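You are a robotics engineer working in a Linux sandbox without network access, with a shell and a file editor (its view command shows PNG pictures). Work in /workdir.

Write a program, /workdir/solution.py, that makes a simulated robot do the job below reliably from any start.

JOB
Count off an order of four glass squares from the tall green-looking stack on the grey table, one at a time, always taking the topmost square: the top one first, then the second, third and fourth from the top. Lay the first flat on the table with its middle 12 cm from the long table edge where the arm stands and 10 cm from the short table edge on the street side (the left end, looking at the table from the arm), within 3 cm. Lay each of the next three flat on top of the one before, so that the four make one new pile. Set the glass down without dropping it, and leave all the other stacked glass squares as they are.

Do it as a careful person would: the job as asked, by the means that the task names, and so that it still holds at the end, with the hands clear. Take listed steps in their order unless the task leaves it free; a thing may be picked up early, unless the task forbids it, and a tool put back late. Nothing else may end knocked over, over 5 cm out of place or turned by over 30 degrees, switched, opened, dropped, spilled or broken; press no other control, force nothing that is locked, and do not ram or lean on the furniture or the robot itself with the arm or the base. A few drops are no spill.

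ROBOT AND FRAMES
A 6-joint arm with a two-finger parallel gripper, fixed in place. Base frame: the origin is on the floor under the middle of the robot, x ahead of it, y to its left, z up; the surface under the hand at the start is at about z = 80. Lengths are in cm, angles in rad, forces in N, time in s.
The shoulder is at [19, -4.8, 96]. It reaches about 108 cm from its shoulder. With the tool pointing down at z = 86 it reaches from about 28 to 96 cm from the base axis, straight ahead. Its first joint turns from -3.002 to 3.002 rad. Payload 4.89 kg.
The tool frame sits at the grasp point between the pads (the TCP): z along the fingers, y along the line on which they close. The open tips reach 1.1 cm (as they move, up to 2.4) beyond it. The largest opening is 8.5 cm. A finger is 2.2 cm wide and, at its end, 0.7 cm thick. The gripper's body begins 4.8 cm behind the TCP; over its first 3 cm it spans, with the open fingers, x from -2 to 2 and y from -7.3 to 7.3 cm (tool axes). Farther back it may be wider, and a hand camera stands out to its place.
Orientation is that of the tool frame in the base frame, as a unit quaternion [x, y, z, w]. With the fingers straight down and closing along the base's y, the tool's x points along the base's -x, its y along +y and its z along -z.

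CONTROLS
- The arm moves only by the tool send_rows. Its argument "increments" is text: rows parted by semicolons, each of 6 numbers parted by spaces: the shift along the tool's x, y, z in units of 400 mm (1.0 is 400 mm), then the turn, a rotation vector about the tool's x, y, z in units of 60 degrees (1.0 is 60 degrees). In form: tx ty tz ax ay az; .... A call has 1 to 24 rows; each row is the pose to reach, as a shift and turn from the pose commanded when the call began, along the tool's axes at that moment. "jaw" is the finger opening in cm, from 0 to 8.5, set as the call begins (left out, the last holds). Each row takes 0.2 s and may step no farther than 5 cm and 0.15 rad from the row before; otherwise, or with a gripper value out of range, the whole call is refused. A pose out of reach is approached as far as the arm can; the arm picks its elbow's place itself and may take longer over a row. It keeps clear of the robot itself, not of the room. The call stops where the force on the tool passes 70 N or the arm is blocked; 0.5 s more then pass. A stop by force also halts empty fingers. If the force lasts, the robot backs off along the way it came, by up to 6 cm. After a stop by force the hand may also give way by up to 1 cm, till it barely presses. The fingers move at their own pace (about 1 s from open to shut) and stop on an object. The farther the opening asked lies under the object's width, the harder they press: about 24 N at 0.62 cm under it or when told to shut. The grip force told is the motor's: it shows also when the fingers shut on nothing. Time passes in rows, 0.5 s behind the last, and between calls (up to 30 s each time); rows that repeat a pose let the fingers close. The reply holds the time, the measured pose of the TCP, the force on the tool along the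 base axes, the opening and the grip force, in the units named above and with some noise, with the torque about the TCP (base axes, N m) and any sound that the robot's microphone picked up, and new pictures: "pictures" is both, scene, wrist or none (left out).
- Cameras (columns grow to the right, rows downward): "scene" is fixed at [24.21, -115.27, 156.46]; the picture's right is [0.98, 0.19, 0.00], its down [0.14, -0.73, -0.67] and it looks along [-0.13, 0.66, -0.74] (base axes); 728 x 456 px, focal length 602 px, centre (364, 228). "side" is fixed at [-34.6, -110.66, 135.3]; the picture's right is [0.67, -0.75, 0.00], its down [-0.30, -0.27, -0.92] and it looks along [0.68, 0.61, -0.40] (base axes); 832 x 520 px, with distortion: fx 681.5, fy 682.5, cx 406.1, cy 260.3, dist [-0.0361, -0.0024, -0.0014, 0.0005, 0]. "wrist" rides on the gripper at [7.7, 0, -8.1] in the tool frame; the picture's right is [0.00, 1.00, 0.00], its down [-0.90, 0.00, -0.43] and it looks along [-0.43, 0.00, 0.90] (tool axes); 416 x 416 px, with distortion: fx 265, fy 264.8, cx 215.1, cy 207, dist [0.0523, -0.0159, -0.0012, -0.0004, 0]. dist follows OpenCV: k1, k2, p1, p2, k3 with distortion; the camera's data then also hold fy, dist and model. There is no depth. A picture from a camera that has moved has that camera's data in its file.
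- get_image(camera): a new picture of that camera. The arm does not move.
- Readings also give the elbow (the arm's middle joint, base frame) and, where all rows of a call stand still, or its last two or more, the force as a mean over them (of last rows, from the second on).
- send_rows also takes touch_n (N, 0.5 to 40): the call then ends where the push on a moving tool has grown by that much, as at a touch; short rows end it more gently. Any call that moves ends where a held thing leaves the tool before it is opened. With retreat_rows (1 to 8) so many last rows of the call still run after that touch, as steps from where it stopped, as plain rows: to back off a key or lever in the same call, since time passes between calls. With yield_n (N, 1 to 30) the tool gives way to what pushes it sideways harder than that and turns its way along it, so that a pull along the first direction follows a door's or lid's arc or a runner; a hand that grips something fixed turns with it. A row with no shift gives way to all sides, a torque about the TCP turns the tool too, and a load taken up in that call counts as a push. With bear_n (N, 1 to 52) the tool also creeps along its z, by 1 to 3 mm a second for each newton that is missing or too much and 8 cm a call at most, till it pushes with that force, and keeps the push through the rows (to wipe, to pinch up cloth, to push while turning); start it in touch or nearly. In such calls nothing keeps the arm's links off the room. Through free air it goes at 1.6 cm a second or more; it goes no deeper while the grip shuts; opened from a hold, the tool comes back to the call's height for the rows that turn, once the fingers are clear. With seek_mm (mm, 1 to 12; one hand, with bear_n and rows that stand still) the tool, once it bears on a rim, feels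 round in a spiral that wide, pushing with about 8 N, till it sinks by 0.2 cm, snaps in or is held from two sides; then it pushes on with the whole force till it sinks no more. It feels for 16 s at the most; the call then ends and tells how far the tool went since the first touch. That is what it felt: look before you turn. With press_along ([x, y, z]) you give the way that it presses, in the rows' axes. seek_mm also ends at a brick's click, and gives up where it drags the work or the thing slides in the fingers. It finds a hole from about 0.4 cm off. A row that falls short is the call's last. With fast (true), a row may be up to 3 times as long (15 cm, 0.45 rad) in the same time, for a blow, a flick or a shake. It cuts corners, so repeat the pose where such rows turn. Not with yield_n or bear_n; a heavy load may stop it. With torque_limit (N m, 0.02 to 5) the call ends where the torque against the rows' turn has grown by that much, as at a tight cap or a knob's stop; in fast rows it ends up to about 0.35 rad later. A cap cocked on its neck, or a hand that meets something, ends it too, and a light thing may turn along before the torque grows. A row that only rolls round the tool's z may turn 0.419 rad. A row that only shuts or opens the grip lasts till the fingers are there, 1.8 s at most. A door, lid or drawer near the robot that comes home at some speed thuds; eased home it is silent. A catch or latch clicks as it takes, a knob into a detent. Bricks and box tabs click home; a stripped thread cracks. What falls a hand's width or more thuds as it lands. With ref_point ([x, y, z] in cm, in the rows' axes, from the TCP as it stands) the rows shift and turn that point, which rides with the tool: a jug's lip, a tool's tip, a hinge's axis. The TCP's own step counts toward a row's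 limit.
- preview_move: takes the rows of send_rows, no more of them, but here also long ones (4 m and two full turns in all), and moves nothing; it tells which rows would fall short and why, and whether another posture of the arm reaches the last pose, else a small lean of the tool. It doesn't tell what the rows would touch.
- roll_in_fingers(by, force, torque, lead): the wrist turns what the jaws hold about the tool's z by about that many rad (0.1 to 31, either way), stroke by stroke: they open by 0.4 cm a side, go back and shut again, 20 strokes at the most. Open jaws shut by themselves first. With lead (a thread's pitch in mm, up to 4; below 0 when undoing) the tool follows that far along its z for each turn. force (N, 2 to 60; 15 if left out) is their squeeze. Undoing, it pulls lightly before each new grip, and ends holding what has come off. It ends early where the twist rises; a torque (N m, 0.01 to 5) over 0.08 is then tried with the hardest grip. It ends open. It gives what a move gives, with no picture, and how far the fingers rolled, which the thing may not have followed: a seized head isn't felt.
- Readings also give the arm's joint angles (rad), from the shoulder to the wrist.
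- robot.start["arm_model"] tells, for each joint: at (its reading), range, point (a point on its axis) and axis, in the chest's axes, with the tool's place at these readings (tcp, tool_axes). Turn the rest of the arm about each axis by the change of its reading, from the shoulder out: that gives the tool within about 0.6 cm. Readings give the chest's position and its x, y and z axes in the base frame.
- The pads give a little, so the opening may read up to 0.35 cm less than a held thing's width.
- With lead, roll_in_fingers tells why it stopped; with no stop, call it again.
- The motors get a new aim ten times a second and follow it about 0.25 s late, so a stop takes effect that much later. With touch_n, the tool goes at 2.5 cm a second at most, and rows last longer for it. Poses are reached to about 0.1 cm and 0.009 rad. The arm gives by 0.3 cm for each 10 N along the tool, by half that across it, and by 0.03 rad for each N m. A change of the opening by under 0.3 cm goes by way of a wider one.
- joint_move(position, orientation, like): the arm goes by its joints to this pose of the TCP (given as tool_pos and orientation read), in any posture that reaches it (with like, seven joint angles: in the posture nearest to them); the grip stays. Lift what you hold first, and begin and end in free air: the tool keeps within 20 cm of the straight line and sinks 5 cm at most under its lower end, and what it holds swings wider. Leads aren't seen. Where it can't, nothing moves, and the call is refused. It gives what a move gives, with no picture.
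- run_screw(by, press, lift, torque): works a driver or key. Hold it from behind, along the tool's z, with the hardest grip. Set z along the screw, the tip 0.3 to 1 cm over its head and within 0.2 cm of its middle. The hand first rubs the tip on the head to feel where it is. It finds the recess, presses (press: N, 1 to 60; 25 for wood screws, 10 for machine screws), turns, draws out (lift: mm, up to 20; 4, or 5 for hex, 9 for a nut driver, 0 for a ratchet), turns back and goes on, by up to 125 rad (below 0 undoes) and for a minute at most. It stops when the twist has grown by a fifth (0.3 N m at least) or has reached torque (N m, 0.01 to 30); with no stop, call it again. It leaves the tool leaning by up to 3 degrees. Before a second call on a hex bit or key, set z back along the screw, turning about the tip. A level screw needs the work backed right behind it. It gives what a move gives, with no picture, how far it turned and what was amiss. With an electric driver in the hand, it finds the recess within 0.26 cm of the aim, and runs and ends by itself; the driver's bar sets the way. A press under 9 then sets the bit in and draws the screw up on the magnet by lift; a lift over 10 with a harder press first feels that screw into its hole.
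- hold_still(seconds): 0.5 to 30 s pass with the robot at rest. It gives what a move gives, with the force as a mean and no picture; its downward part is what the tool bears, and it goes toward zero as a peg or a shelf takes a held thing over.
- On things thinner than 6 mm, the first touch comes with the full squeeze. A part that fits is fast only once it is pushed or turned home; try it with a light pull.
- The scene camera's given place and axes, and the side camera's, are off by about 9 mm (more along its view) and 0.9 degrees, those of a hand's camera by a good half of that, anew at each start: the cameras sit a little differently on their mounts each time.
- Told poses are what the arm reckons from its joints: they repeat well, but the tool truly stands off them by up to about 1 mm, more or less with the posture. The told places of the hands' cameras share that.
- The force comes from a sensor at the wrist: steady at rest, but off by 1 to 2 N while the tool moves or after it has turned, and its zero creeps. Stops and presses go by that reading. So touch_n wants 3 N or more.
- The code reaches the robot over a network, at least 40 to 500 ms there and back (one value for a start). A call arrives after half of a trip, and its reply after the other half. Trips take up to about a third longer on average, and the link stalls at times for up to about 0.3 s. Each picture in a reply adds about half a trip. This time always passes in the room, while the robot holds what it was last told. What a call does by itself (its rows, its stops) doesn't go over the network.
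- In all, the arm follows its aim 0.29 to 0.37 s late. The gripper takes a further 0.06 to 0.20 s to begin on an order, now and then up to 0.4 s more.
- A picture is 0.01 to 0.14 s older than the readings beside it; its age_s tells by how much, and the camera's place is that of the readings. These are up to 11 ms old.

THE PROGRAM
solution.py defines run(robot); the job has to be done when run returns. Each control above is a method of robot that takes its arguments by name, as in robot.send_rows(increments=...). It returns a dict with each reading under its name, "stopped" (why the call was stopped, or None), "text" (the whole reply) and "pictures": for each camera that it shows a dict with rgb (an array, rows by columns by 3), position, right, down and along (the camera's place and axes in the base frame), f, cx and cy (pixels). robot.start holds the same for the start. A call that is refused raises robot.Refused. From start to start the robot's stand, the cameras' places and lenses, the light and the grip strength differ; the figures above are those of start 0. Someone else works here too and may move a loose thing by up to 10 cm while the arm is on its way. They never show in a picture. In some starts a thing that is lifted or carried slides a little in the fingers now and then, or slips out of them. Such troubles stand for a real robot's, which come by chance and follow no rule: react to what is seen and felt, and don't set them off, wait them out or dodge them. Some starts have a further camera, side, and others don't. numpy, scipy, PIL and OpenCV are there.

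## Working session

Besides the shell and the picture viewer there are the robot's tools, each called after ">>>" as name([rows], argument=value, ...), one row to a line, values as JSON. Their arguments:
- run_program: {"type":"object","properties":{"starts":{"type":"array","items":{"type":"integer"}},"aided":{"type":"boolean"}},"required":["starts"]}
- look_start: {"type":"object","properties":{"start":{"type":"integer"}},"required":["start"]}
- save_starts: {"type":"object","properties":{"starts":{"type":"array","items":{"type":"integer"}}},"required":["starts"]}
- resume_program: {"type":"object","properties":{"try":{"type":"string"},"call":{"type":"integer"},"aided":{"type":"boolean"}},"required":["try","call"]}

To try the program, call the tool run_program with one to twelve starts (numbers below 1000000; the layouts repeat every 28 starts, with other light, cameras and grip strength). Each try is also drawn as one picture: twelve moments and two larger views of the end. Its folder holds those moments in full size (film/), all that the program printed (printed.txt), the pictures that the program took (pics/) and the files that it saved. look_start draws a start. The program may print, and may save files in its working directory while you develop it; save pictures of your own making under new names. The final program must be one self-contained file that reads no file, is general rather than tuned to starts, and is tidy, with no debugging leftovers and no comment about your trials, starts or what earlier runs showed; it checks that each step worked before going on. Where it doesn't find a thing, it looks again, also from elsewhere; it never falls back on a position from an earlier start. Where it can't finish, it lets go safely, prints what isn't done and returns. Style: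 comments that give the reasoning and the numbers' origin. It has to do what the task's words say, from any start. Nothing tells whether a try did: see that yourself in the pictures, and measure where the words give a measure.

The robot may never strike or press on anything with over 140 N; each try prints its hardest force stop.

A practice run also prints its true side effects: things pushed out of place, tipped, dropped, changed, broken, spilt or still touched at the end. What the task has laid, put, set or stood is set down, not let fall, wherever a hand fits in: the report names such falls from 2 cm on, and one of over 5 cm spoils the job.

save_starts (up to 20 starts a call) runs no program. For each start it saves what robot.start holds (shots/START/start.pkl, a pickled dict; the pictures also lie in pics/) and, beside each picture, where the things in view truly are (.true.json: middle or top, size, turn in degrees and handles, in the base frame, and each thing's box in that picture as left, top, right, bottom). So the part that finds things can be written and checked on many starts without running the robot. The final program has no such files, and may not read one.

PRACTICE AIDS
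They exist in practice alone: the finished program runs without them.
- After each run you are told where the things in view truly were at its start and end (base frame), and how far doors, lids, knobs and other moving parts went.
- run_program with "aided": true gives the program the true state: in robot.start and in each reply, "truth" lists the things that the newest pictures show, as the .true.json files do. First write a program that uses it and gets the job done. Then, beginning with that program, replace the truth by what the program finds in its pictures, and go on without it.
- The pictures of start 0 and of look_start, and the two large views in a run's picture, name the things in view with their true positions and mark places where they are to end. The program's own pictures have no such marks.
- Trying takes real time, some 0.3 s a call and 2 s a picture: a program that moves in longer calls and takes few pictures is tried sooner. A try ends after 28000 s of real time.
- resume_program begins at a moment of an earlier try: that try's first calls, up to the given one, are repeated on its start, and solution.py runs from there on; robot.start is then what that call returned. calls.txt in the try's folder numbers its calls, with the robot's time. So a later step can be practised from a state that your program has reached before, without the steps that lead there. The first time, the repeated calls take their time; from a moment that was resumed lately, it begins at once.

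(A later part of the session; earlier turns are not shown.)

>>> run_program(starts=[11,13])

```text
start 11: the program ran to its end; ended at 137 s after 50 calls; force stops 0; side effects: none; picture: runs/007_start11/film.png
truly, at the start (base frame, cm): top square of the stack middle [26.5, -87.5, 97.3], turned -179.0 degrees; cutting table street corner top [26.0, -61.0, 80.0], turned 180.0 degrees; stacked glass square middle [26.5, -87.7, 96.8], turned -180.0 degrees; stacked glass square middle [26.6, -87.4, 96.3], turned -180.0 degrees; stacked glass square middle [26.6, -87.4, 95.8], turned 180.0 degrees; third square of the single glass strip middle [-40.1, -72.0, 80.2], turned 179.0 degrees; fourth square of the single glass strip middle [-40.2, -82.9, 80.2], turned 179.0 degrees; second square of the single glass strip middle [-39.9, -61.1, 80.2], turned 179.0 degrees; fifth square of the single glass strip middle [-40.4, -93.8, 80.2], turned 179.0 degrees; first square of the single glass strip middle [-39.8, -50.2, 80.2], turned 179.0 degrees
truly, at the end (base frame, cm): top square of the stack middle [28.5, -57.2, 80.2], turned 178.0 degrees; cutting table street corner top [26.0, -61.0, 80.0], turned 180.0 degrees; stacked glass square middle [26.4, -87.5, 96.8], turned -179.0 degrees; stacked glass square middle [26.6, -87.3, 96.3], turned -180.0 degrees; stacked glass square middle [26.5, -87.3, 95.8], turned 180.0 degrees; stacked glass square middle [26.3, -87.2, 95.3], turned -179.0 degrees; stacked glass square middle [26.4, -87.3, 94.9], turned -179.0 degrees; stacked glass square middle [26.4, -87.3, 94.4], turned -178.0 degrees; stacked glass square middle [26.4, -87.1, 93.9], turned -179.0 degrees; stacked glass square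 middle [26.4, -87.2, 93.4], turned -179.0 degrees; tenth square from the top of the stack middle [26.4, -87.2, 92.9], turned -179.0 degrees; stacked glass square middle [26.4, -87.1, 92.4], turned -179.0 degrees; stacked glass square middle [26.5, -87.0, 91.9], turned -178.0 degrees; stacked glass square middle [26.5, -87.1, 91.4], turned 180.0 degrees; stacked glass square middle [26.4, -87.1, 90.9], turned -180.0 degrees; stacked glass square middle [26.5, -86.9, 90.4], turned -179.0 degrees
Not done: only 1 of 4 squares are laid and checked; the top of the stack was not felt where it was seen.

start 13: the program ran to its end; ended at 133 s after 52 calls; force stops 0; side effects: none; picture: runs/007_start13/film.png
truly, at the start (base frame, cm): top square of the stack middle [26.6, -77.5, 97.3], turned -179.0 degrees; cutting table street corner top [26.0, -51.0, 80.0], turned 180.0 degrees; stacked glass square middle [26.5, -77.7, 96.8], turned -180.0 degrees; stacked glass square middle [26.7, -77.4, 96.3], turned -180.0 degrees; stacked glass square middle [26.6, -77.4, 95.8], turned 180.0 degrees
truly, at the end (base frame, cm): top square of the stack middle [28.5, -47.5, 80.2], turned -179.0 degrees; cutting table street corner top [26.0, -51.0, 80.0], turned 180.0 degrees; stacked glass square middle [26.4, -77.5, 96.8], turned -180.0 degrees; stacked glass square middle [26.6, -77.3, 96.3], turned -180.0 degrees; stacked glass square middle [26.5, -77.3, 95.8], turned 180.0 degrees; stacked glass square middle [26.4, -77.3, 95.3], turned -179.0 degrees; stacked glass square middle [26.5, -77.3, 94.9], turned -179.0 degrees; stacked glass square middle [26.5, -77.3, 94.4], turned -178.0 degrees; stacked glass square middle [26.5, -77.1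, 93.9], turned -179.0 degrees; stacked glass square middle [26.5, -77.2, 93.4], turned -179.0 degrees; tenth square from the top of the stack middle [26.5, -77.3, 92.9], turned -179.0 degrees; stacked glass square middle [26.4, -77.1, 92.4], turned -179.0 degrees; stacked glass square middle [26.5, -77.1, 91.9], turned -178.0 degrees; stacked glass square middle [26.5, -77.1, 91.4], turned 180.0 degrees; stacked glass square middle [26.4, -77.1, 90.9], turned -180.0 degrees; stacked glass square middle [26.6, -76.9, 90.4], turned -179.0 degrees
Not done: only 1 of 4 squares are laid and checked; the top of the stack was not felt where it was seen.
```

```bash
cd /workdir && wc -l dev/*.py && cat dev/a_see.py
```

```text
  423 dev/a_see.py
  126 dev/b_arm.py
  406 dev/c_job.py
   39 dev/exp1.py
   52 dev/exp2.py
   67 dev/exp3.py
   30 dev/kin.py
   31 dev/lib0.py
    7 dev/mont.py
   12 dev/off.py
   87 dev/p1.py
   10 dev/t1.py
   21 dev/t2.py
   40 dev/t3.py
   12 dev/t4.py
   15 dev/t5.py
   12 dev/t6.py
   31 dev/z_log.py
 1421 total
"""Move the top four glass squares of the stack, one by one, to a new pile.

A square is wider than the jaws open, so it is handled as a glazier would: the
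fingertips draw it a little way off the stack, the jaws pinch the free rim, and
at the pile its far edge is set down first and its near edge is let down along
the lower finger. Lengths are in cm, angles in rad, forces in N.
"""
import itertools
from collections import namedtuple

import cv2
import numpy as np
from scipy.optimize import least_squares, minimize
from scipy.spatial import ConvexHull
from scipy.spatial.transform import Rotation

# The order, as the task gives it.
ORDER = 4
FROM_LONG_EDGE = 12.0
FROM_SHORT_EDGE = 10.0
PLACE_TOLERANCE = 3.0

# First guesses only; all three are measured before the glass is touched.
TABLE_GUESS = 80.0
SIDE_GUESS = 11.0
STACK_GUESS = 17.0

# The hand, from its data sheet.
JAW_MAX = 8.5
FINGER_HALF_WIDTH = 1.1
FINGER_THICKNESS = 0.7

# Each layer of clear glass adds about this much greenness (see View) to what lies
# behind it. The cut rims are opaque: 0.15 in shade, over 0.3 in the light.
LAYER_GREEN = 0.082
RIM_GREEN = 0.1

UP = np.array([0.0, 0.0, 1.0])
QUARTER = np.pi / 2
DEGREE = np.pi / 180

# A level square: the middle of its upper face and the heading of one of its sides.
Square = namedtuple("Square", "middle heading")


class Trouble(Exception):
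    """A step failed and could not be put right."""


# ---------------------------------------------------------------- geometry

def flat(heading):
    """The level unit vector with this heading."""
    return np.array([np.cos(heading), np.sin(heading), 0.0])


def heading_of(vector):
    return np.arctan2(vector[1], vector[0])


def at_height(point, z):
    return np.array([point[0], point[1], z])


def apart(a, b):
    """Level distance between two points."""
    return np.hypot(a[0] - b[0], a[1] - b[1])


def nearest_side(heading, wanted):
    """Of a square's four equal headings, the one nearest to the wanted one."""
    return wanted + (heading - wanted + QUARTER / 2) % QUARTER - QUARTER / 2


def turned(vector):
    return Rotation.from_rotvec(vector).as_matrix()


def box(xs, ys, zs):
    return np.array(list(itertools.product(xs, ys, zs)), float)


def grid(middle, heading, along, across):
    """Level points round middle; rows advance along the heading, columns to its left."""
    return (middle + np.asarray(along)[:, None, None] * flat(heading)
            + np.asarray(across)[None, :, None] * flat(heading + QUARTER))


def tip_reach(jaw):
    """How far the tips stand beyond the TCP: they swing from 1.1 open to 2.3 shut."""
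    return 2.3 - 1.2 * (jaw / JAW_MAX) ** 3


def pinch_axes(heading, pitch):
    """Tool axes: fingers along the heading and pitched down, the one above the other."""
    z = flat(heading) * np.cos(pitch) - UP * np.sin(pitch)
    x = flat(heading - QUARTER)
    return np.column_stack([x, np.cross(z, x), z])


def rake_axes(heading, pitch):
    """As pinch_axes, but with the fingers side by side and the camera beneath them."""
    return pinch_axes(heading, pitch) @ turned([0, 0, QUARTER])


# ---------------------------------------------------------------- seeing

class View:
    """A picture with its camera's geometry, its brightness and its greenness."""

    def __init__(self, picture):
        self.told_eye = np.array(picture["position"], float)
        self.told_axes = np.column_stack([picture[k] for k in ("right", "down", "along")])
        self.eye, self.axes = self.told_eye, self.told_axes
        self.lens = np.array([[picture["f"], 0, picture["cx"]],
                              [0, picture.get("fy", picture["f"]), picture["cy"]],
                              [0, 0, 1.0]])
        self.dist = np.array(picture.get("dist", np.zeros(5)), float)
        # In logarithms, exposure and colour cast are mere offsets; the 8 tames the
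        # grain in the dark. The weights make sunlight and blue shade come out alike.
        rgb = cv2.GaussianBlur(np.asarray(picture["rgb"], np.float32), (0, 0), 0.6)
        red, green, blue = np.log(rgb + 8).transpose(2, 0, 1)
        self.grey = (red + green + blue) / 3
        self.green = green - 0.6 * red - 0.4 * blue
        self.green -= np.median(self.green)
        self.free = np.ones(self.grey.shape, np.float32)

    def correct(self, error):
        """Apply a mounting error: shift and rotation vector, in the camera's axes."""
        self.eye = self.told_eye + self.told_axes @ error[:3]
        self.axes = self.told_axes @ turned(error[3:])

    def hide(self, corners):
        """Mark what lies behind this convex body as not seen."""
        hull = cv2.convexHull(self.project(corners).round().astype(np.int32))
        cv2.fillConvexPoly(self.free, hull, 0)

    def project(self, points):
        local = (points - self.eye) @ self.axes
        xy = np.clip(local[..., :2] / np.maximum(local[..., 2:], 1e-3), -20, 20)
        x, y = xy[..., 0], xy[..., 1]
        k1, k2, p1, p2, k3 = self.dist
        r2 = np.minimum(x * x + y * y, 2.0)  # the polynomial holds only in the picture
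        radial = 1 + r2 * (k1 + r2 * (k2 + r2 * k3))
        u = x * radial + 2 * p1 * x * y + p2 * (r2 + 2 * x * x)
        v = y * radial + 2 * p2 * x * y + p1 * (r2 + 2 * y * y)
        return np.stack([u, v], -1) * np.diag(self.lens)[:2] + self.lens[:2, 2]

    def on_plane(self, pixels, z):
        """Where the rays through these pixels meet the level plane at height z."""
        pixels = np.asarray(pixels, float).reshape(-1, 1, 2)
        xy = cv2.undistortPoints(pixels, self.lens, self.dist)[:, 0]
        rays = np.column_stack([xy, np.ones(len(xy))]) @ self.axes.T
        return self.eye + rays * (z - self.eye[2]) / np.minimum(rays[:, 2:], -1e-3)

    def sample(self, image, points):
        """The image's values at a 2-D array of points; NaN where they are not seen."""
        pixels = self.project(points).astype(np.float32)
        values = cv2.remap(image, pixels, None, cv2.INTER_LINEAR)
        values[cv2.remap(self.free, pixels, None, cv2.INTER_LINEAR) < 0.99] = np.nan
        return values

    def green_blobs(self):
        """Outlines of the solid green patches, largest first."""
        mask = ((self.green > RIM_GREEN) & (self.free > 0)).astype(np.uint8)
        # Specks of grain go, the glints between rims are bridged, then lone rims go.
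        for operation, size in ((cv2.MORPH_OPEN, 3), (cv2.MORPH_CLOSE, 9), (cv2.MORPH_OPEN, 7)):
            mask = cv2.morphologyEx(mask, operation, np.ones((size, size)))
        outlines, _ = cv2.findContours(mask, cv2.RETR_EXTERNAL, cv2.CHAIN_APPROX_NONE)
        return sorted((o[:, 0] for o in outlines), key=cv2.contourArea, reverse=True)


def known_mean(values, axis=None):
    """Mean of the values that were seen; 0 where there are none."""
    return np.nansum(values, axis) / np.maximum(np.isfinite(values).sum(axis), 1)


def match_texture(first, second, middle):
    """Pixel pairs that show the same spots of the table in two views."""
    # Patches 5.5 cm wide are sought 3 cm round their place: twice what the mounting
    # error makes of it from half a metre away.
    cell, half, search = 0.15, 18, 20
    ticks = np.arange(-40, 40, cell)
    points = grid(middle, 0, ticks, ticks)
    maps = [view.sample(view.grey, points) for view in (first, second)]
    maps = [cv2.GaussianBlur(m, (5, 5), 0.8) - cv2.GaussianBlur(m, (15, 15), 4) for m in maps]
    wide = half + search
    here, there = [], []
    for r, c in itertools.product(range(wide, len(ticks) - wide, 20), repeat=2):
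        patch = maps[0][r - half:r + half + 1, c - half:c + half + 1]
        area = maps[1][r - wide:r + wide + 1, c - wide:c + wide + 1]
        if np.isnan(patch).any() or np.isnan(area).any():
            continue
        score = cv2.matchTemplate(area, patch, cv2.TM_CCOEFF_NORMED)
        i, j = np.unravel_index(score.argmax(), score.shape)
        if score[i, j] < 0.5 or min(i, j) == 0 or max(i, j) == 2 * search:
            continue
        di, dj = ((s[2] - s[0]) / (4 * s[1] - 2 * s[0] - 2 * s[2] + 1e-9)
                  for s in (score[i - 1:i + 2, j], score[i, j - 1:j + 2]))
        here.append(points[r, c])
        there.append(points[r, c] + cell * np.array([i + di - search, j + dj - search, 0]))
    return first.project(np.reshape(here, (-1, 3))), second.project(np.reshape(there, (-1, 3)))


def calibrate(views, middle):
    """The hand camera's mounting error and the table's height, or None.

    They are the values at which all views agree on where the table's texture lies.
    """
    pairs = [(a, b, *match_texture(a, b, middle)) for a, b in itertools.combinations(views, 2)]
    pairs = [pair for pair in pairs if len(pair[2])]
    if sum(len(pair[2]) for pair in pairs) < 40:
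        return None
    spread = np.array([0.5, 0.5, 0.5, 0.01, 0.01, 0.01, 1.0])  # errors to be expected

    def misfit(x):
        for view in views:
            view.correct(x[:6])
        z = middle[2] + x[6]
        gaps = [(a.on_plane(p, z) - b.on_plane(q, z))[:, :2].ravel() for a, b, p, q in pairs]
        return np.concatenate(gaps + [0.02 * x / spread])

    x = np.zeros(7)
    for outlier in (0.5, 0.05):
        x = least_squares(misfit, x, loss="cauchy", f_scale=outlier, x_scale=spread).x
    if np.median(np.abs(misfit(x))) > 0.15:
        return None
    return x[:6], middle[2] + x[6]


def find_corner(views, foot, outward):
    """The table's near left corner and the heading away from its near edge, or None.

    Laid into the table's plane, its edges fall on the same lines in every view, while
    lines on the floor do not. The corner is the best right angle of such lines that
    has the stack's foot inside it.
    """
    cell, leg = 0.25, 100  # each leg is followed for 25 cm
    along, across = np.arange(-70, 20, cell), np.arange(-30, 45, cell)

    def best_at(heading):
        points = grid(foot, heading, along, across)
        lines = [[], []]
        for view in views:
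            grey, green = view.sample(view.grey, points), view.sample(view.green, points)
            green[green > RIM_GREEN] = np.nan
            for axis, shape in enumerate([(3, 13), (13, 3)]):
                kernel = np.full(shape, 1 / 39, np.float32)
                # The floor differs little in greenness, but that little is telling.
                slopes = [cv2.filter2D(np.gradient(m, axis=axis), -1, kernel)
                          for m in (grey, 6 * green)]
                lines[axis].append(np.minimum(np.hypot(*slopes), 0.1))
        agreed = [np.where(np.isfinite(each).sum(0) >= 2, np.fmin.reduce(each), 0)
                  for each in np.array(lines)]
        near = cv2.blur(agreed[0], (leg, 1), anchor=(leg - 1, 0), borderType=cv2.BORDER_CONSTANT)
        left = cv2.blur(agreed[1], (1, leg), anchor=(0, 0), borderType=cv2.BORDER_CONSTANT)
        score = np.sqrt(np.maximum(near * left, 0))
        score *= (along < -SIDE_GUESS / 2)[:, None] & (across > 0)[None, :]
        i, j = np.unravel_index(score.argmax(), score.shape)
        return score[i, j], heading, points[i, j]

    heading = outward
    for span, step in ((36, 2), (1.5, 0.5)):
        trials = heading + np.arange(-span, span + step, step) * DEGREE
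        score, heading, corner = max(map(best_at, trials), key=lambda found: found[0])
    # The table's own grain scores about 0.01.
    return (corner, heading) if score > 0.025 else None


def spot_stack(view, table, base):
    """Roughly where a green block of the stack's size stands within reach, or None."""
    for outline in view.green_blobs()[:4]:
        middle = view.on_plane(outline.mean(0), table + STACK_GUESS / 2)[0]
        scale = (middle - view.eye) @ view.axes[:, 2] / view.lens[0, 0]
        share = cv2.contourArea(outline) * scale ** 2 / (SIDE_GUESS * STACK_GUESS)
        if 0.3 < share < 2.5 and 30 < apart(middle, base) < 110:
            return at_height(middle, table)
    return None


def outside_by(pixels, corners):
    """Signed distances of pixels from the outline of a convex body's projected corners."""
    planes = ConvexHull(corners, qhull_options="QJ").equations
    return (pixels @ planes[:, :2].T + planes[:, 2]).max(1)


def fit_stack(views, foot, heading):
    """The top and the side of the upright block that fits the stack's outlines, or None."""
    outlines = []
    for view in views:
        aim = tuple(view.project(foot + UP * STACK_GUESS / 2))
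        clear = cv2.erode(view.free, np.ones((7, 7)), borderValue=0)
        for outline in view.green_blobs()[:3]:
            if cv2.pointPolygonTest(outline, aim, True) > -20:
                outlines.append((view, outline[clear[outline[:, 1], outline[:, 0]] > 0]))
                break
    if len(outlines) < 2:
        return None

    def misfit(x):
        half = (-x[3] / 2, x[3] / 2)
        corners = at_height(x, foot[2]) + box(half, half, (0, x[2])) @ turned(UP * x[4]).T
        return np.concatenate([outside_by(o, view.project(corners)) for view, o in outlines])

    fits = [least_squares(misfit, [*foot[:2], STACK_GUESS, SIDE_GUESS, heading + turn],
                          loss="soft_l1", diff_step=1e-4) for turn in (0, QUARTER / 2)]
    fit = min(fits, key=lambda f: f.cost)
    x = fit.x
    if np.median(np.abs(fit.fun)) > 4 or not JAW_MAX < x[3] < 1.5 * SIDE_GUESS:
        return None
    return Square(at_height(x, foot[2] + x[2]), nearest_side(x[4], heading)), x[3]


def rim_steps(view, square, side, height):
    """How much greener it is just inside than just outside each side of a square pile."""
    inside = np.array([-0.35, -0.25, -0.15, -0.05])
    steps = []
    for heading in square.heading + QUARTER * np.arange(4):
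        # Of a side that faces the camera, it is the foot that bounds the green.
        faces = (view.eye - square.middle) @ flat(heading) > side / 2
        points = grid(square.middle - UP * height * faces, heading,
                      side / 2 + np.r_[inside, -inside], np.linspace(-0.46, 0.46, 50) * side)
        green = view.sample(view.green, points)
        steps.append(known_mean(green[:4].mean(0) - green[4:].mean(0)))
    return np.array(steps)


def settle_square(view, guess, side, height):
    """The square next to the guess whose sides best fit the green's border, or None."""
    def moved(x):
        return Square(guess.middle + [x[0], x[1], 0], guess.heading + x[2] / side)

    fit = minimize(lambda x: -rim_steps(view, moved(x), side, height).sum(), np.zeros(3),
                   method="Nelder-Mead",
                   options={"initial_simplex": 0.4 * np.eye(4, 3) - 0.1, "xatol": 0.01})
    # One side may be lost in a reflection or behind the hand.
    shown = rim_steps(view, moved(fit.x), side, height) > LAYER_GREEN / 3
    return moved(fit.x) if shown.sum() >= 3 else None


def find_square(view, guess, side, height, radius):
    """The clearest square of glass within radius of the guess, at any turn, or None."""
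    cell = 0.2
    ticks = np.arange(-radius - side, radius + side, cell)
    half = int(round(side / 2 / cell))
    allowed = np.hypot(*np.meshgrid(ticks, ticks)) <= radius
    found = []
    for heading in guess.heading + np.arange(-45, 45, 3) * DEGREE:
        points = grid(guess.middle, heading, ticks, ticks)
        green = view.sample(view.green, points)
        score = 0
        for axis, line in enumerate([(2 * half - 1, 3), (3, 2 * half - 1)]):
            rise = cv2.blur(np.nan_to_num(np.gradient(green, axis=axis)), line)
            # Roots favour four fair sides over one strong line.
            for sign in (1, -1):
                score = score + np.sqrt(np.maximum(sign * np.roll(rise, sign * half, axis), 0))
        i, j = np.unravel_index((score * allowed).argmax(), score.shape)
        found.append((score[i, j], Square(points[i, j], heading)))
    return settle_square(view, max(found, key=lambda f: f[0])[1], side, height)


def border(view, middle, heading, least, most, across):
    """How far from middle, along the heading, the last glass ends; None if none does.

    The search runs from least to most, on a strip that spans the two values of across.
    """
    cell = 0.04
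    ticks = np.arange(least, most, cell)
    green = view.sample(view.green, grid(middle, heading, ticks, np.linspace(*across, 25)))
    fall = known_mean(green[:-8] - green[8:], axis=1)
    ends = np.flatnonzero(fall > LAYER_GREEN * 0.6)
    if not len(ends):
        return None
    i = ends[-1]
    while i > 0 and fall[i - 1] > fall[i]:
        i -= 1
    return ticks[i + 4]


def layers_in(view, middle, heading, inside, outside, half_width):
    """Layers of glass on one stretch along the heading, judged against a bare stretch."""
    across = np.linspace(-half_width, half_width, 40)
    covered, bare = (known_mean(view.sample(view.green, grid(middle, heading,
                                                             np.linspace(*span, 20), across)))
                     for span in (inside, outside))
    return (covered - bare) / LAYER_GREEN


def fit_held(view, tool_pos, tool_axes, guess, side, thickness):
    """A pinched square's middle (tool x, z) and its turn about the tool's y, or None.

    The camera sees it edge-on, as a green strip. The strip's ends give the bearing of
    two corners, and its width along the way gives their distance.
    """
    def corners(x):
        half = (-side / 2, side / 2)
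        local = box(half, (-thickness / 2, thickness / 2), half) @ turned([x[4], x[2], x[5]]).T
        return view.project(tool_pos + (local + [x[0], x[3], x[1]]) @ tool_axes.T)

    start = np.r_[guess, 0, 0, 0]
    # The strip is 17 pixels wide at most; whatever is wider is background. Its border
    # is taken at half its height row by row, since a rim in shade is far less green.
    strip = cv2.morphologyEx(cv2.blur(view.green, (3, 3)), cv2.MORPH_TOPHAT, np.ones((1, 25)))
    strip[:, np.abs(np.arange(strip.shape[1]) - corners(start)[:, 0].mean()) > 20] = 0
    mask = strip > np.maximum(strip.max(1, keepdims=True) / 2, LAYER_GREEN * 0.8)
    mask = cv2.morphologyEx(mask.astype(np.uint8), cv2.MORPH_OPEN, np.ones((7, 3)))
    outlines, _ = cv2.findContours(mask, cv2.RETR_EXTERNAL, cv2.CHAIN_APPROX_NONE)
    outline = max(outlines, key=len, default=np.zeros((0, 1, 2)))[:, 0]
    if len(outline) < 200:
        return None
    ends = np.array([outline[:, 1].min() - 0.5, outline[:, 1].max() + 0.5])
    # Against the black fingers the strip looks too wide, so only its free part counts.
    outline = outline[view.free[outline[:, 1], outline[:, 0]] > 0]
    spread = np.array([1.0, 1.0, 0.2, 0.1, 0.02, 0.02])

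    def misfit(x):
        seen = corners(x)
        return np.r_[0.2 * (outside_by(outline, seen) - x[6]),
                     [seen[:, 1].min(), seen[:, 1].max()] - ends, (x[:6] - start) / spread]

    fit = least_squares(misfit, np.r_[start, 0], loss="soft_l1", f_scale=0.5,
                        x_scale=np.r_[spread, 1])
    return fit.x[:3]
```

```bash
cd /workdir && cat dev/b_arm.py && cat dev/z_log.py && cat dev/off.py
```

```text
# ---------------------------------------------------------------- moving

class Arm:
    """Straight moves to poses in the base frame, touches, and looks with the hand camera."""

    def __init__(self, robot):
        self.robot = robot
        self.note(robot.start)
        self.pivot = np.add(robot.start["chest position"], robot.start["arm_model"]["point"][0])
        camera = View(robot.start["pictures"]["wrist"])
        self.camera_pos = self.axes.T @ (camera.eye - self.pos)
        self.camera_axes = self.axes.T @ camera.axes
        self.mount_error = np.zeros(6)

    def note(self, reply):
        self.reply = reply
        self.pos = np.array(reply["tool_pos"], float)
        self.axes = Rotation.from_quat(reply["orientation"]).as_matrix()
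        self.width = reply["grip_width"]
        self.stopped = reply["stopped"]
        self.fell_short = "out of reach" in reply["text"]

    def holding(self):
        """The motor's force shows on empty fingers too, so the gap has to be there as well."""
        return self.width > 0.2 and self.reply["finger_force"] > 8

    def rows(self, poses):
        """Poses as send_rows wants them: in the tool's axes, in units of 40 cm and 60 degrees."""
        rows = [np.r_[self.axes.T @ (pos - self.pos) / 40,
                      Rotation.from_matrix(self.axes.T @ axes).as_rotvec() / (60 * DEGREE)]
                for pos, axes in poses]
        return "; ".join(" ".join(f"{value:.6f}" for value in row) for row in rows)

    def follow(self, poses, pictures=None, **options):
        """Run through the poses, one a row; tell whether the last was reached."""
        for first in range(0, len(poses), 24):
            if pictures and first + 24 >= len(poses):
                options["pictures"] = pictures
            self.note(self.robot.send_rows(increments=self.rows(poses[first:first + 24]),
                                           **options))
            options.pop("jaw", None)
            if self.stopped or self.fell_short:
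                return False
        return True

    def move(self, pos, axes=None, step=3.0, turn=0.13, rest=0, **options):
        """Go straight, by at most step and turn a row, then stand for rest rows."""
        axes = self.axes if axes is None else axes
        shift = pos - self.pos
        spin = Rotation.from_matrix(axes @ self.axes.T).as_rotvec()
        count = int(np.ceil(max(np.linalg.norm(shift) / step, np.linalg.norm(spin) / turn, 1)))
        shares = np.r_[np.arange(1, count + 1) / count, np.ones(rest)]
        return self.follow([(self.pos + shift * s, turned(spin * s) @ self.axes) for s in shares],
                           **options)

    def go(self, pos, axes=None, **options):
        """A move that has to arrive."""
        if not self.move(pos, axes, **options):
            raise Trouble(f"a move ended early ({self.stopped or 'out of reach'})")

    def can_reach(self, pos, axes):
        reply = self.robot.preview_move(increments=self.rows([(pos, axes)]))
        return "would fall short" not in reply

    def swing_toward(self, point):
        """Turn the first joint alone: drawn in while aside, the arm would meet its own post."""
        angle = heading_of(point - self.pivot) - heading_of(self.pos - self.pivot)
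        count = int(abs(angle) * max(apart(self.pos, self.pivot), 40) / 4) + 1
        turns = [turned(UP * angle * (i + 1) / count) for i in range(count)]
        self.follow([(self.pivot + t @ (self.pos - self.pivot), t @ self.axes) for t in turns])

    def feel_down(self, depth):
        """Sink until something is touched; tell whether it was.

        A stop comes 0.3 s late, so at 3 mm a second the push stays near the 3 N asked.
        """
        self.move(self.pos - UP * depth, step=0.06, touch_n=3)
        return bool(self.stopped)

    def touch_height(self, spot, axes, tip, doubt):
        """The height of the surface near the spot, felt with this tool point; or None.

        The force reading wanders, so a height counts only when two touches agree.
        """
        self.go(spot + UP * doubt - axes @ tip, axes, step=1.0, touch_n=6)
        last = None
        for _ in range(4):
            if not self.feel_down((self.pos + self.axes @ tip)[2] - spot[2] + doubt):
                return None
            height = (self.pos + self.axes @ tip)[2]
            self.go(self.pos + UP * 0.45, axes)
            if last is not None and abs(height - last) < 0.12:
                return (height + last) / 2
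            last = height
        return None

    def view(self):
        """What the hand camera shows now, with the fingers and the hand masked out."""
        pictures = self.reply.get("pictures") or self.robot.get_image(camera="wrist")["pictures"]
        view = View(pictures["wrist"])
        view.correct(self.mount_error)
        inner, end = self.width / 2 - 0.5, tip_reach(self.width) + 0.5
        parts = [box((-2, 2.6), (-8, 8), (-7, -4.8))]
        for sign in (1, -1):
            parts.append(box((-1.2, 1.5), (sign * inner, sign * (inner + 2.3)), (-4, end)))
            parts.append(box((-2, 2), (sign * inner, sign * 8), (-6, -2.5)))
        for part in parts:
            view.hide(self.pos + part @ self.axes.T)
        return view

    def look(self, eye, at, fingers):
        """A view from eye toward a point, with the fingers on the side of that heading."""
        along = (at - eye) / np.linalg.norm(at - eye)
        right = np.cross(flat(fingers), along)
        right /= np.linalg.norm(right)
        axes = np.column_stack([right, np.cross(along, right), along]) @ self.camera_axes.T
        axes = Rotation.from_matrix(axes).as_matrix()
        # The picture is older than the readings, so the arm first comes to rest. A view
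        # from short of the place is still a good view.
        self.move(eye - axes @ self.camera_pos, axes, step=4.0, rest=2, jaw=JAW_MAX,
                  pictures="wrist")
        if self.stopped:
            raise Trouble(f"the hand met something on its way ({self.stopped})")
        return self.view()


# ---- development trace (not part of the final file)
import pickle as _pk
_run=run
def run(robot):
    np.set_printoptions(precision=2,suppress=True,linewidth=200,legacy='1.25')
    log=[robot.start];out=open('trace.txt','w')
    class W:
        def __getattr__(s,n):
            f=getattr(robot,n)
            if n in('start','Refused'): return f
            def g(**k):
                r=f(**k);log.append(r)
                if 'tool_pos' in r: print('   #%d'%(len(log)-1),r['time_s'],r['tool_pos'],'F',r['contact_force'],'w',r['grip_width'],{a:b for a,b in k.items() if a!='increments'},(r['stopped'] or '')[:70],'SHORT' if 'out of reach' in r['text'] else '',[l for l in r['text'].split('\n') if 'sound' in l or 'hear' in l or 'thud' in l] or '',file=out)
                else: print('   #%d'%(len(log)-1),n,r['text'][:150],file=out)
                return r
            return g
    def show(v):
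        if isinstance(v,(float,np.floating)): return '%.2f'%v
        if isinstance(v,tuple): return '('+', '.join(map(show,v))+')'
        return '' if isinstance(v,(View,Job,Arm,list)) or np.ndim(v)>1 else str(v)
    def wrap(f,n):
        def g(*a,**k):
            r=f(*a,**k);print(n,show(a),'->',show(r),file=out,flush=True);return r
        return g
    for n in 'calibrate find_corner fit_stack fit_held layers_in settle_square'.split(): globals()[n]=wrap(globals()[n],n)
    for n in 'look_at_stack draw_out push_back pinch lay_pitch lay shove check_pile pile_in_place'.split(): setattr(Job,n,wrap(getattr(Job,n),n))
    Arm.touch_height=wrap(Arm.touch_height,'touch_height')
    try: _run(W())
    finally: _pk.dump(log,open('log.pkl','wb'));out.close()
import sys,pickle,time,json,glob
exec(''.join(open(f'/workdir/dev/{n}.py').read() for n in('a_see','b_arm','c_job')))
np.set_printoptions(precision=2,suppress=True,linewidth=220,legacy='1.25')
class Fake:
    def __init__(s,L): s.start=L[0]
def load(d):
    L=pickle.load(open(f'/workdir/runs/{d}/log.pkl','rb'));a=Arm(Fake(L))
    def view(i,e=None):
        a.note(L[i])
        if e is not None:a.mount_error=e
        return a.view()
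    return L,a,view,[i for i,r in enumerate(L) if i and r.get('pictures')]
```

```bash
cd /workdir && cat dev/c_job.py
```

```text
# ---------------------------------------------------------------- the job

# Drawing out. Two fingertips well apart keep the square from turning. The hand is as
# steep as the arm's reach allows, since slanting fingers also press the glass down.
RAKE_JAW = 5.0
RAKE_PITCH = 65 * DEGREE
RAKE_EDGE = np.array([FINGER_HALF_WIDTH, 0, tip_reach(RAKE_JAW)])
RAKE_DEPTH = 0.28  # a good half of the 0.5 cm rim, so the next square is missed
OVERHANG = 3.2  # room for the bite, and 2 cm short of where the square would tip

# Pinching. The slight pitch keeps the arm's wrist, which hangs 15 cm low, off the table.
PINCH_JAW = 4.0
PINCH_PITCH = 5 * DEGREE
TIP_GAP = 0.8  # left between the lower fingertip and the uneven side of the stack

# Laying. The flattest pitch is taken at which the wrist clears the robot's stand. On a
# finger at RAMP_PITCH the glass neither clings to the pad nor runs off by itself.
LAY_PITCHES = np.array([28, 33, 38, 42]) * DEGREE
RAMP_PITCH = 42 * DEGREE
CLEARANCE = 0.15  # under a fingertip that skims a surface; poses are good to 0.1 cm


class Job:
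    """What is known of the table, the stack and the new pile, and the steps of the work."""

    def __init__(self, robot):
        self.robot = robot
        self.arm = Arm(robot)
        self.table = TABLE_GUESS
        self.side = SIDE_GUESS
        self.thickness = None
        self.away = None  # heading across the table, away from the arm
        self.corner = None
        self.goal = None
        self.stack = None
        self.pile = None
        self.laid = 0

    def work(self):
        self.survey()
        while self.laid < ORDER:
            grip = self.take_top()
            self.carry_and_lay(grip)
            self.check_pile(self.laid + 1)
            self.laid += 1
        self.arm.go(self.arm.pos + UP * 15)

    # ---- finding things

    def places_to_search(self):
        """Where the fixed cameras show the stack; after that, all round the arm."""
        for name, picture in self.robot.start["pictures"].items():
            foot = None if name == "wrist" else spot_stack(View(picture), self.table,
                                                           self.arm.pivot)
            if foot is not None:
                yield foot
        scene = View(self.robot.start["pictures"]["scene"])
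        watched = heading_of(scene.on_plane(scene.lens[:2, 2], self.table)[0] - self.arm.pivot)
        for turn in np.array([0, -25, 25, -50, 50]) * DEGREE:
            yield at_height(self.arm.pivot + 80 * flat(watched + turn), self.table)

    def survey(self):
        """Calibrate the hand camera, and measure the table's corner and the stack."""
        arm = self.arm
        for place in self.places_to_search():
            outward = heading_of(place - arm.pivot)
            arm.swing_toward(place)
            above = place - 18 * flat(outward)
            view = arm.look(above + UP * 44, above + 6 * flat(outward), outward + 125 * DEGREE)
            foot = spot_stack(view, self.table, arm.pivot)
            if foot is not None and self.measure_round(foot, view):
                break
        else:
            raise Trouble("the stack and the table's corner were not found")
        self.goal = (self.corner + FROM_LONG_EDGE * flat(self.away)
                     - FROM_SHORT_EDGE * flat(self.away + QUARTER))
        # The fingertips will skim the table, which takes its height by touch.
        axes, tip = pinch_axes(self.away, QUARTER), RAKE_EDGE * UP
        arm.go(self.goal + UP * 4 - axes @ tip, axes, jaw=RAKE_JAW)
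        height = arm.touch_height(self.goal, axes, tip, doubt=0.8)
        if height is None:
            raise Trouble("the table was not felt where it was seen")
        self.table = self.goal[2] = self.corner[2] = height

    def measure_round(self, foot, first_view):
        """Look over the table between the stack and the arm; tell whether all was found."""
        arm = self.arm
        outward = heading_of(foot - arm.pivot)
        frame = turned(UP * outward)
        # Eye and aim as (outward, left, up) from the stack's foot, and the fingers' side.
        # Calibration needs views that differ in roll, in slant and in height.
        plan = [((-32, -8, 46), (-28, 4, 0), 80),
                ((-40, 18, 42), (-26, 8, 0), 10),
                ((-32, -16, 30), (-22, 6, 0), 75),
                ((-26, 6, 26), (-26, 6, 0), 90)]
        views = [first_view] + [
            arm.look(foot + frame @ eye, foot + frame @ aim, outward + fingers * DEGREE)
            for eye, aim, fingers in plan]
        calibration = calibrate(views, foot - 18 * flat(outward))
        if calibration is None:
            return False
        arm.mount_error, self.table = calibration
        foot = at_height(foot, self.table)
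        corner = find_corner(views, foot, outward)
        # The two low views show too little of the stack. Its top comes out best with a
        # view from above added.
        stack = corner and fit_stack(views[:3], foot, corner[1])
        if stack:
            (self.corner, self.away), (self.stack, _) = corner, stack
            stack = fit_stack(views[:3] + [self.view_of_stack(20)], foot, self.away)
        if stack:
            self.stack, self.side = stack
        return bool(stack)

    def view_of_stack(self, height):
        """Straight down, where the glass mirrors no daylight.

        From a little to the left, the table's edge shows well clear of the stack's.
        """
        over = self.stack.middle - 1.5 * flat(self.away) + 2 * flat(self.away + QUARTER)
        arm = self.arm
        if arm.pos[2] < over[2] + 6:
            arm.go(at_height(arm.pos, over[2] + 9), step=4.0)
        return arm.look(over + UP * height, over, self.away + 145 * DEGREE)

    def look_at_stack(self):
        """The topmost square, how far it overhangs, and how many layers overhang."""
        for height in (20, 20, 30, 20):
            view = self.view_of_stack(height)
            body = find_square(view, self.stack, self.side, 0, radius=12)
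            if body is None:
                continue
            moved = apart(body.middle, self.stack.middle)
            self.stack = Square(body.middle, nearest_side(body.heading, self.away))
            top = self.measure_top(view) if moved < 2 else None
            if top:
                return top
        raise Trouble("the top of the stack was not made out")

    def measure_top(self, view):
        middle, heading = self.stack
        half = self.side / 2
        left, right = (border(view, middle, heading + np.pi, half - 1, half + 6, stretch)
                       for stretch in ((-4, -2), (2, 4)))
        if left is None or right is None:
            return None
        reach = (left + right) / 2
        rim = middle - reach * flat(heading)
        heading += np.arctan2(left - right, 6)
        left, right = (border(view, rim + 1.2 * flat(heading), heading + turn,
                              half - 1.5, half + 1.5, (-0.6, 0.6)) for turn in (QUARTER, -QUARTER))
        if left is None or right is None or abs(left + right - self.side) > 1:
            return None
        blur = 0.06  # a border is seen about this far outside the glass
        self.side = left + right - 2 * blur
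        top = Square(rim + (self.side / 2 + blur) * flat(heading)
                     + (left - right) / 2 * flat(heading + QUARTER), heading)
        return top, reach - self.side / 2, layers_in(view, rim, heading, (0.5, 2), (-2, -0.5), 3)

    # ---- taking the topmost square

    def take_top(self):
        """Draw out, pinch and lift the topmost square; return how it sits in the hand."""
        depth = RAKE_DEPTH
        for _ in range(7):
            top, overhang, layers = self.look_at_stack()
            if overhang < OVERHANG - 0.7:
                self.draw_out(top, OVERHANG - overhang, depth)
            elif layers > 1.6:
                self.push_back(top)
                depth -= 0.08
            else:
                grip = self.pinch(top, min(overhang, OVERHANG) - TIP_GAP)
                if grip is not None:
                    return grip
        raise Trouble("the topmost square could not be taken by itself")

    def draw_out(self, top, distance, depth):
        """Hook the far rim of the topmost square and slide it toward the arm."""
        arm = self.arm
        ahead = flat(self.stack.heading)
        axes = rake_axes(self.stack.heading, RAKE_PITCH)
        offset = axes @ RAKE_EDGE
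        rim = top.middle + self.side / 2 * ahead
        # The stack may lean, so its height is felt close to the rim.
        spot = rim - 2.5 * ahead
        arm.go(spot + UP * 7 - offset, axes, jaw=RAKE_JAW)
        arm.go(spot + UP * 2.5 - offset, axes)
        height = arm.touch_height(spot, axes, RAKE_EDGE, doubt=0.6 if self.laid else 1.2)
        if height is None:
            raise Trouble("the top of the stack was not felt where it was seen")
        self.stack = Square(at_height(self.stack.middle, height), self.stack.heading)
        behind = at_height(rim + 0.9 * ahead, height - depth) - offset
        arm.go(behind + UP * (depth + 0.6), axes, step=1.0)
        arm.go(behind, axes, step=0.15, touch_n=4)
        if abs(arm.pos[2] - behind[2]) > 0.05:
            arm.go(behind, axes)
        # The squares below creep for as long as they are dragged at, so the stroke is
        # brisk (5 cm a second, from which glass stops within 1 mm), and it rises a hair.
        arm.go(behind - (distance + 0.8) * ahead + UP * 0.05, axes, step=1.05)
        arm.go(arm.pos + UP * 7, axes, step=2.0)

    def push_back(self, top):
        """Push whatever overhangs flush with the stack again."""
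        arm = self.arm
        ahead = flat(self.stack.heading)
        axes = pinch_axes(self.stack.heading, PINCH_PITCH)
        # The shut tips are 1.2 cm high together: they meet the upper two or three rims.
        offset = axes @ [0, 0, tip_reach(0)] + self.side / 2 * ahead + UP * 0.5
        self.come_before(top.middle - offset, self.stack.heading, jaw=0)
        arm.move(self.stack.middle - offset, axes, step=0.5, touch_n=5)
        self.back_away(self.stack.heading)

    def come_before(self, pos, heading, jaw):
        """Come down in front of the stack, 4 cm short of this pinching position."""
        self.arm.go(pos - 7 * flat(heading) + UP * 6, pinch_axes(heading, 25 * DEGREE), jaw=jaw)
        self.arm.go(pos - 4 * flat(heading), pinch_axes(heading, PINCH_PITCH), step=2.0)

    def back_away(self, heading):
        arm = self.arm
        arm.go(arm.pos - 5 * flat(heading), step=1.0)
        arm.go(arm.pos - 2 * flat(heading) + UP * 10, pinch_axes(heading, 25 * DEGREE))

    def pinch(self, top, bite):
        """Pinch the overhanging rim and lift the square clear; return its grip, or None."""
        arm = self.arm
        axes = pinch_axes(top.heading, PINCH_PITCH)
        grip = np.array([0, tip_reach(0) - bite + self.side / 2, 0])
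        # The fingers aim at the far edge, so that shutting only tilts the square up on it.
        far_edge = top.middle + self.side / 2 * flat(top.heading) - UP * 0.1
        pos = far_edge - axes[:, 2] * (grip[1] + self.side / 2)
        self.come_before(pos, top.heading, PINCH_JAW)
        if arm.move(pos, axes, step=0.4, touch_n=4):
            arm.go(pos, axes, rest=3, jaw=0)
            # One square is 0.5 cm thick.
            if arm.holding() and arm.width < 0.75:
                self.thickness = arm.width + 0.02  # the pads give by that much
                arm.go(pos + UP * 2.5, axes, step=0.8)
                return grip
            arm.move(pos, axes, rest=3, jaw=PINCH_JAW)
        self.back_away(top.heading)
        return None

    # ---- laying it down

    def holding_pose(self, grip, bed, pitch, above):
        """The tool pose that has the held square's far edge this high above the bed's."""
        glass = pinch_axes(bed.heading, pitch)
        axes = glass @ turned([0, -grip[2], 0])
        # The edge lands a little inside, and slides about as far on as it is let down.
        far_edge = bed.middle + (self.side / 2 - 0.25) * flat(bed.heading) + UP * above
        middle = far_edge - glass @ [0, self.thickness / 2, self.side / 2]
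        return middle - axes @ [grip[0], 0, grip[1]], axes

    def lay_pitch(self, grip, bed):
        for pitch in LAY_PITCHES:
            if self.arm.can_reach(*self.holding_pose(grip, bed, pitch, above=-1)):
                return pitch
        raise Trouble("the pile's place is out of the arm's reach")

    def carry_and_lay(self, grip):
        """Bring the held square over the pile, see that both are as thought, and lay it."""
        arm = self.arm
        arm.go(arm.pos - 12 * flat(self.stack.heading), step=1.5)
        for _ in range(3):
            bed = self.pile or Square(self.goal, self.away)
            pitch = self.lay_pitch(grip, bed)
            # From 3.5 cm up, one picture shows the held square and the pile side by side.
            arm.go(*self.holding_pose(grip, bed, pitch, above=3.5), step=1.5, rest=1,
                   pictures="wrist")
            view = arm.view()
            seen = fit_held(view, arm.pos, arm.axes, grip, self.side, self.thickness)
            # Under 0.6 cm, the pinch itself tells the grip better than the picture does.
            if seen is not None and np.linalg.norm((seen - grip) * [1, 1, self.side / 2]) > 0.6:
                grip = seen
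            if not self.pile or self.pile_in_place(view):
                self.lay(grip, bed, pitch)
                return
            arm.go(*self.holding_pose(grip, bed, 60 * DEGREE, above=14), step=1.5, rest=1,
                   pictures="wrist")
            self.pile = self.find_pile(arm.view(), self.laid) or self.pile
        raise Trouble("the new pile was not found again")

    def pile_in_place(self, view):
        pile = settle_square(view, self.pile, self.side, self.laid * self.thickness)
        return pile is not None and apart(pile.middle, self.pile.middle) < 0.8

    def lay(self, grip, bed, pitch):
        """Set the far edge on the bed, then let the near edge down along the lower finger."""
        arm = self.arm
        ahead = flat(bed.heading)
        arm.go(*self.holding_pose(grip, bed, pitch, above=0.8), step=0.7)
        landed = self.holding_pose(grip, bed, pitch, above=0)[0][2]
        for _ in range(2):
            if not arm.feel_down(arm.pos[2] - landed + 1) or not arm.holding():
                raise Trouble("the held square was not felt to land")
            if arm.pos[2] < landed + 0.4:
                break
        # The hand rises as the jaws part, so that the lower finger sinks only a little.
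        arm.move(arm.pos - arm.axes[:, 1] * 1.2, step=0.4, jaw=PINCH_JAW)

        # The fingertip now goes down to the bed, keeping its place under the glass.
        unturn = turned([0, -grip[2], 0])
        aside, _, forward = unturn @ [-grip[0], 0, tip_reach(PINCH_JAW) - grip[1]]
        under = forward + self.side / 2
        tip_height = (CLEARANCE + FINGER_THICKNESS * np.cos(RAMP_PITCH)
                      + FINGER_HALF_WIDTH * abs(np.sin(grip[2])) * np.sin(RAMP_PITCH))
        span = np.sqrt(self.side ** 2 - (tip_height + under * np.sin(RAMP_PITCH)) ** 2)
        ramp = pinch_axes(bed.heading, RAMP_PITCH)
        tip = (bed.middle + (self.side / 2 - 0.25 - span + under * np.cos(RAMP_PITCH)) * ahead
               + aside * ramp[:, 0] + UP * tip_height)
        axes = ramp @ unturn
        pos = tip - axes @ [0, PINCH_JAW / 2, tip_reach(PINCH_JAW)]
        arm.go(pos, axes, step=0.2, turn=0.04)
        arm.go(pos - (under + 1) * ahead, axes, step=0.15)
        arm.go(arm.pos - ahead + UP * 7, axes, step=2.0)

    # ---- checking the pile

    def find_pile(self, view, count):
        known = self.pile or Square(self.goal, self.away)
        height = count * self.thickness
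        pile = find_square(view, Square(at_height(known.middle, self.table + height), self.away),
                           self.side, height, radius=13)
        return pile and Square(pile.middle, nearest_side(pile.heading, self.away))

    def look_at_pile(self, count):
        """A view from straight above the pile, whose place is noted anew."""
        for height in (23, 23, 36, 23):
            over = at_height(self.pile.middle if self.pile else self.goal, self.table)
            view = self.arm.look(over + UP * height, over, self.away + QUARTER)
            pile = self.find_pile(view, count)
            if pile:
                self.pile = pile
                if apart(pile.middle, over) < 3:
                    return view
        raise Trouble("the laid glass was not seen")

    def check_pile(self, count):
        """See that count squares lie flush on one another at the goal; nudge them if not."""
        for nudges_left in range(5, -1, -1):
            view = self.look_at_pile(count)
            middle, heading = self.pile
            home = middle if apart(middle, self.goal) < PLACE_TOLERANCE / 2 else self.goal
            sides = heading + QUARTER * np.arange(4)
            ends = [border(view, middle, h, self.side / 2 - 1, self.room_beside(middle, h),
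                           (-2, 2)) or self.side / 2 for h in sides]
            proud = [end - self.side / 2 + (middle - home) @ flat(h) for end, h in zip(ends, sides)]
            worst = int(np.argmax(proud))
            if proud[worst] < 0.9:
                break
            if not nudges_left:
                raise Trouble("the pile could not be squared up at its place")
            self.shove(middle + ends[worst] * flat(sides[worst]), sides[worst] + np.pi,
                       proud[worst])
        # The lowest square lies hard on the table and tints it only half as much.
        layers = layers_in(view, middle, heading, (-3, 3), (7.5, 9.5), 3) + 0.5
        if abs(layers - count) > 0.6:
            raise Trouble(f"the pile shows {layers:.1f} layers of glass instead of {count}")

    def room_beside(self, middle, heading):
        """How far out to search for glass: a side's length, but not up to the table's edges."""
        steps = np.arange(self.side / 2, self.side, 0.2)
        offsets = middle + steps[:, None] * flat(heading) - self.corner
        inside = (offsets @ flat(self.away) > 1) & (offsets @ flat(self.away - QUARTER) > 1)
        return steps[inside].max(initial=steps[0])

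    def shove(self, rim, heading, distance):
        """Push glass on the table along the heading, from this point of its rim."""
        arm = self.arm
        # Either narrow side of the fingers may push: take the roll that suits the wrist.
        roll = self.away - QUARTER / 2
        roll += (heading + np.pi - roll) % np.pi - QUARTER
        axes = pinch_axes(roll, QUARTER)
        touching = at_height(rim - FINGER_HALF_WIDTH * flat(heading),
                             self.table + CLEARANCE + RAKE_EDGE[2])
        behind = touching - 1.2 * flat(heading)
        arm.go(behind + UP * 8, axes, jaw=RAKE_JAW)
        if arm.move(behind, axes, step=0.3, touch_n=4):
            arm.move(touching + distance * flat(heading), axes, step=0.4, touch_n=15)
            arm.go(arm.pos - 0.6 * flat(heading), axes)
        arm.go(arm.pos + UP * 8, axes)

    # ---- giving up

    def let_go(self):
        """Lay down what is still held, on the bare table beside the goal, and lift the hand."""
        arm = self.arm
        arm.move(at_height(arm.pos, max(arm.pos[2], self.table + 25)), step=1.0, touch_n=5)


def run(robot):
    job = Job(robot)
    try:
        job.work()
    except (Trouble, robot.Refused) as trouble:
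        print(f"Not done: only {job.laid} of {ORDER} squares are laid and checked; {trouble}.")
        try:
            job.let_go()
        except (Trouble, robot.Refused) as further:
            print(f"The hand could not be cleared either; {further}.")
    else:
        print(f"{ORDER} squares lie in one pile, "
              f"{apart(job.pile.middle, job.goal):.1f} cm from the place asked.")
```

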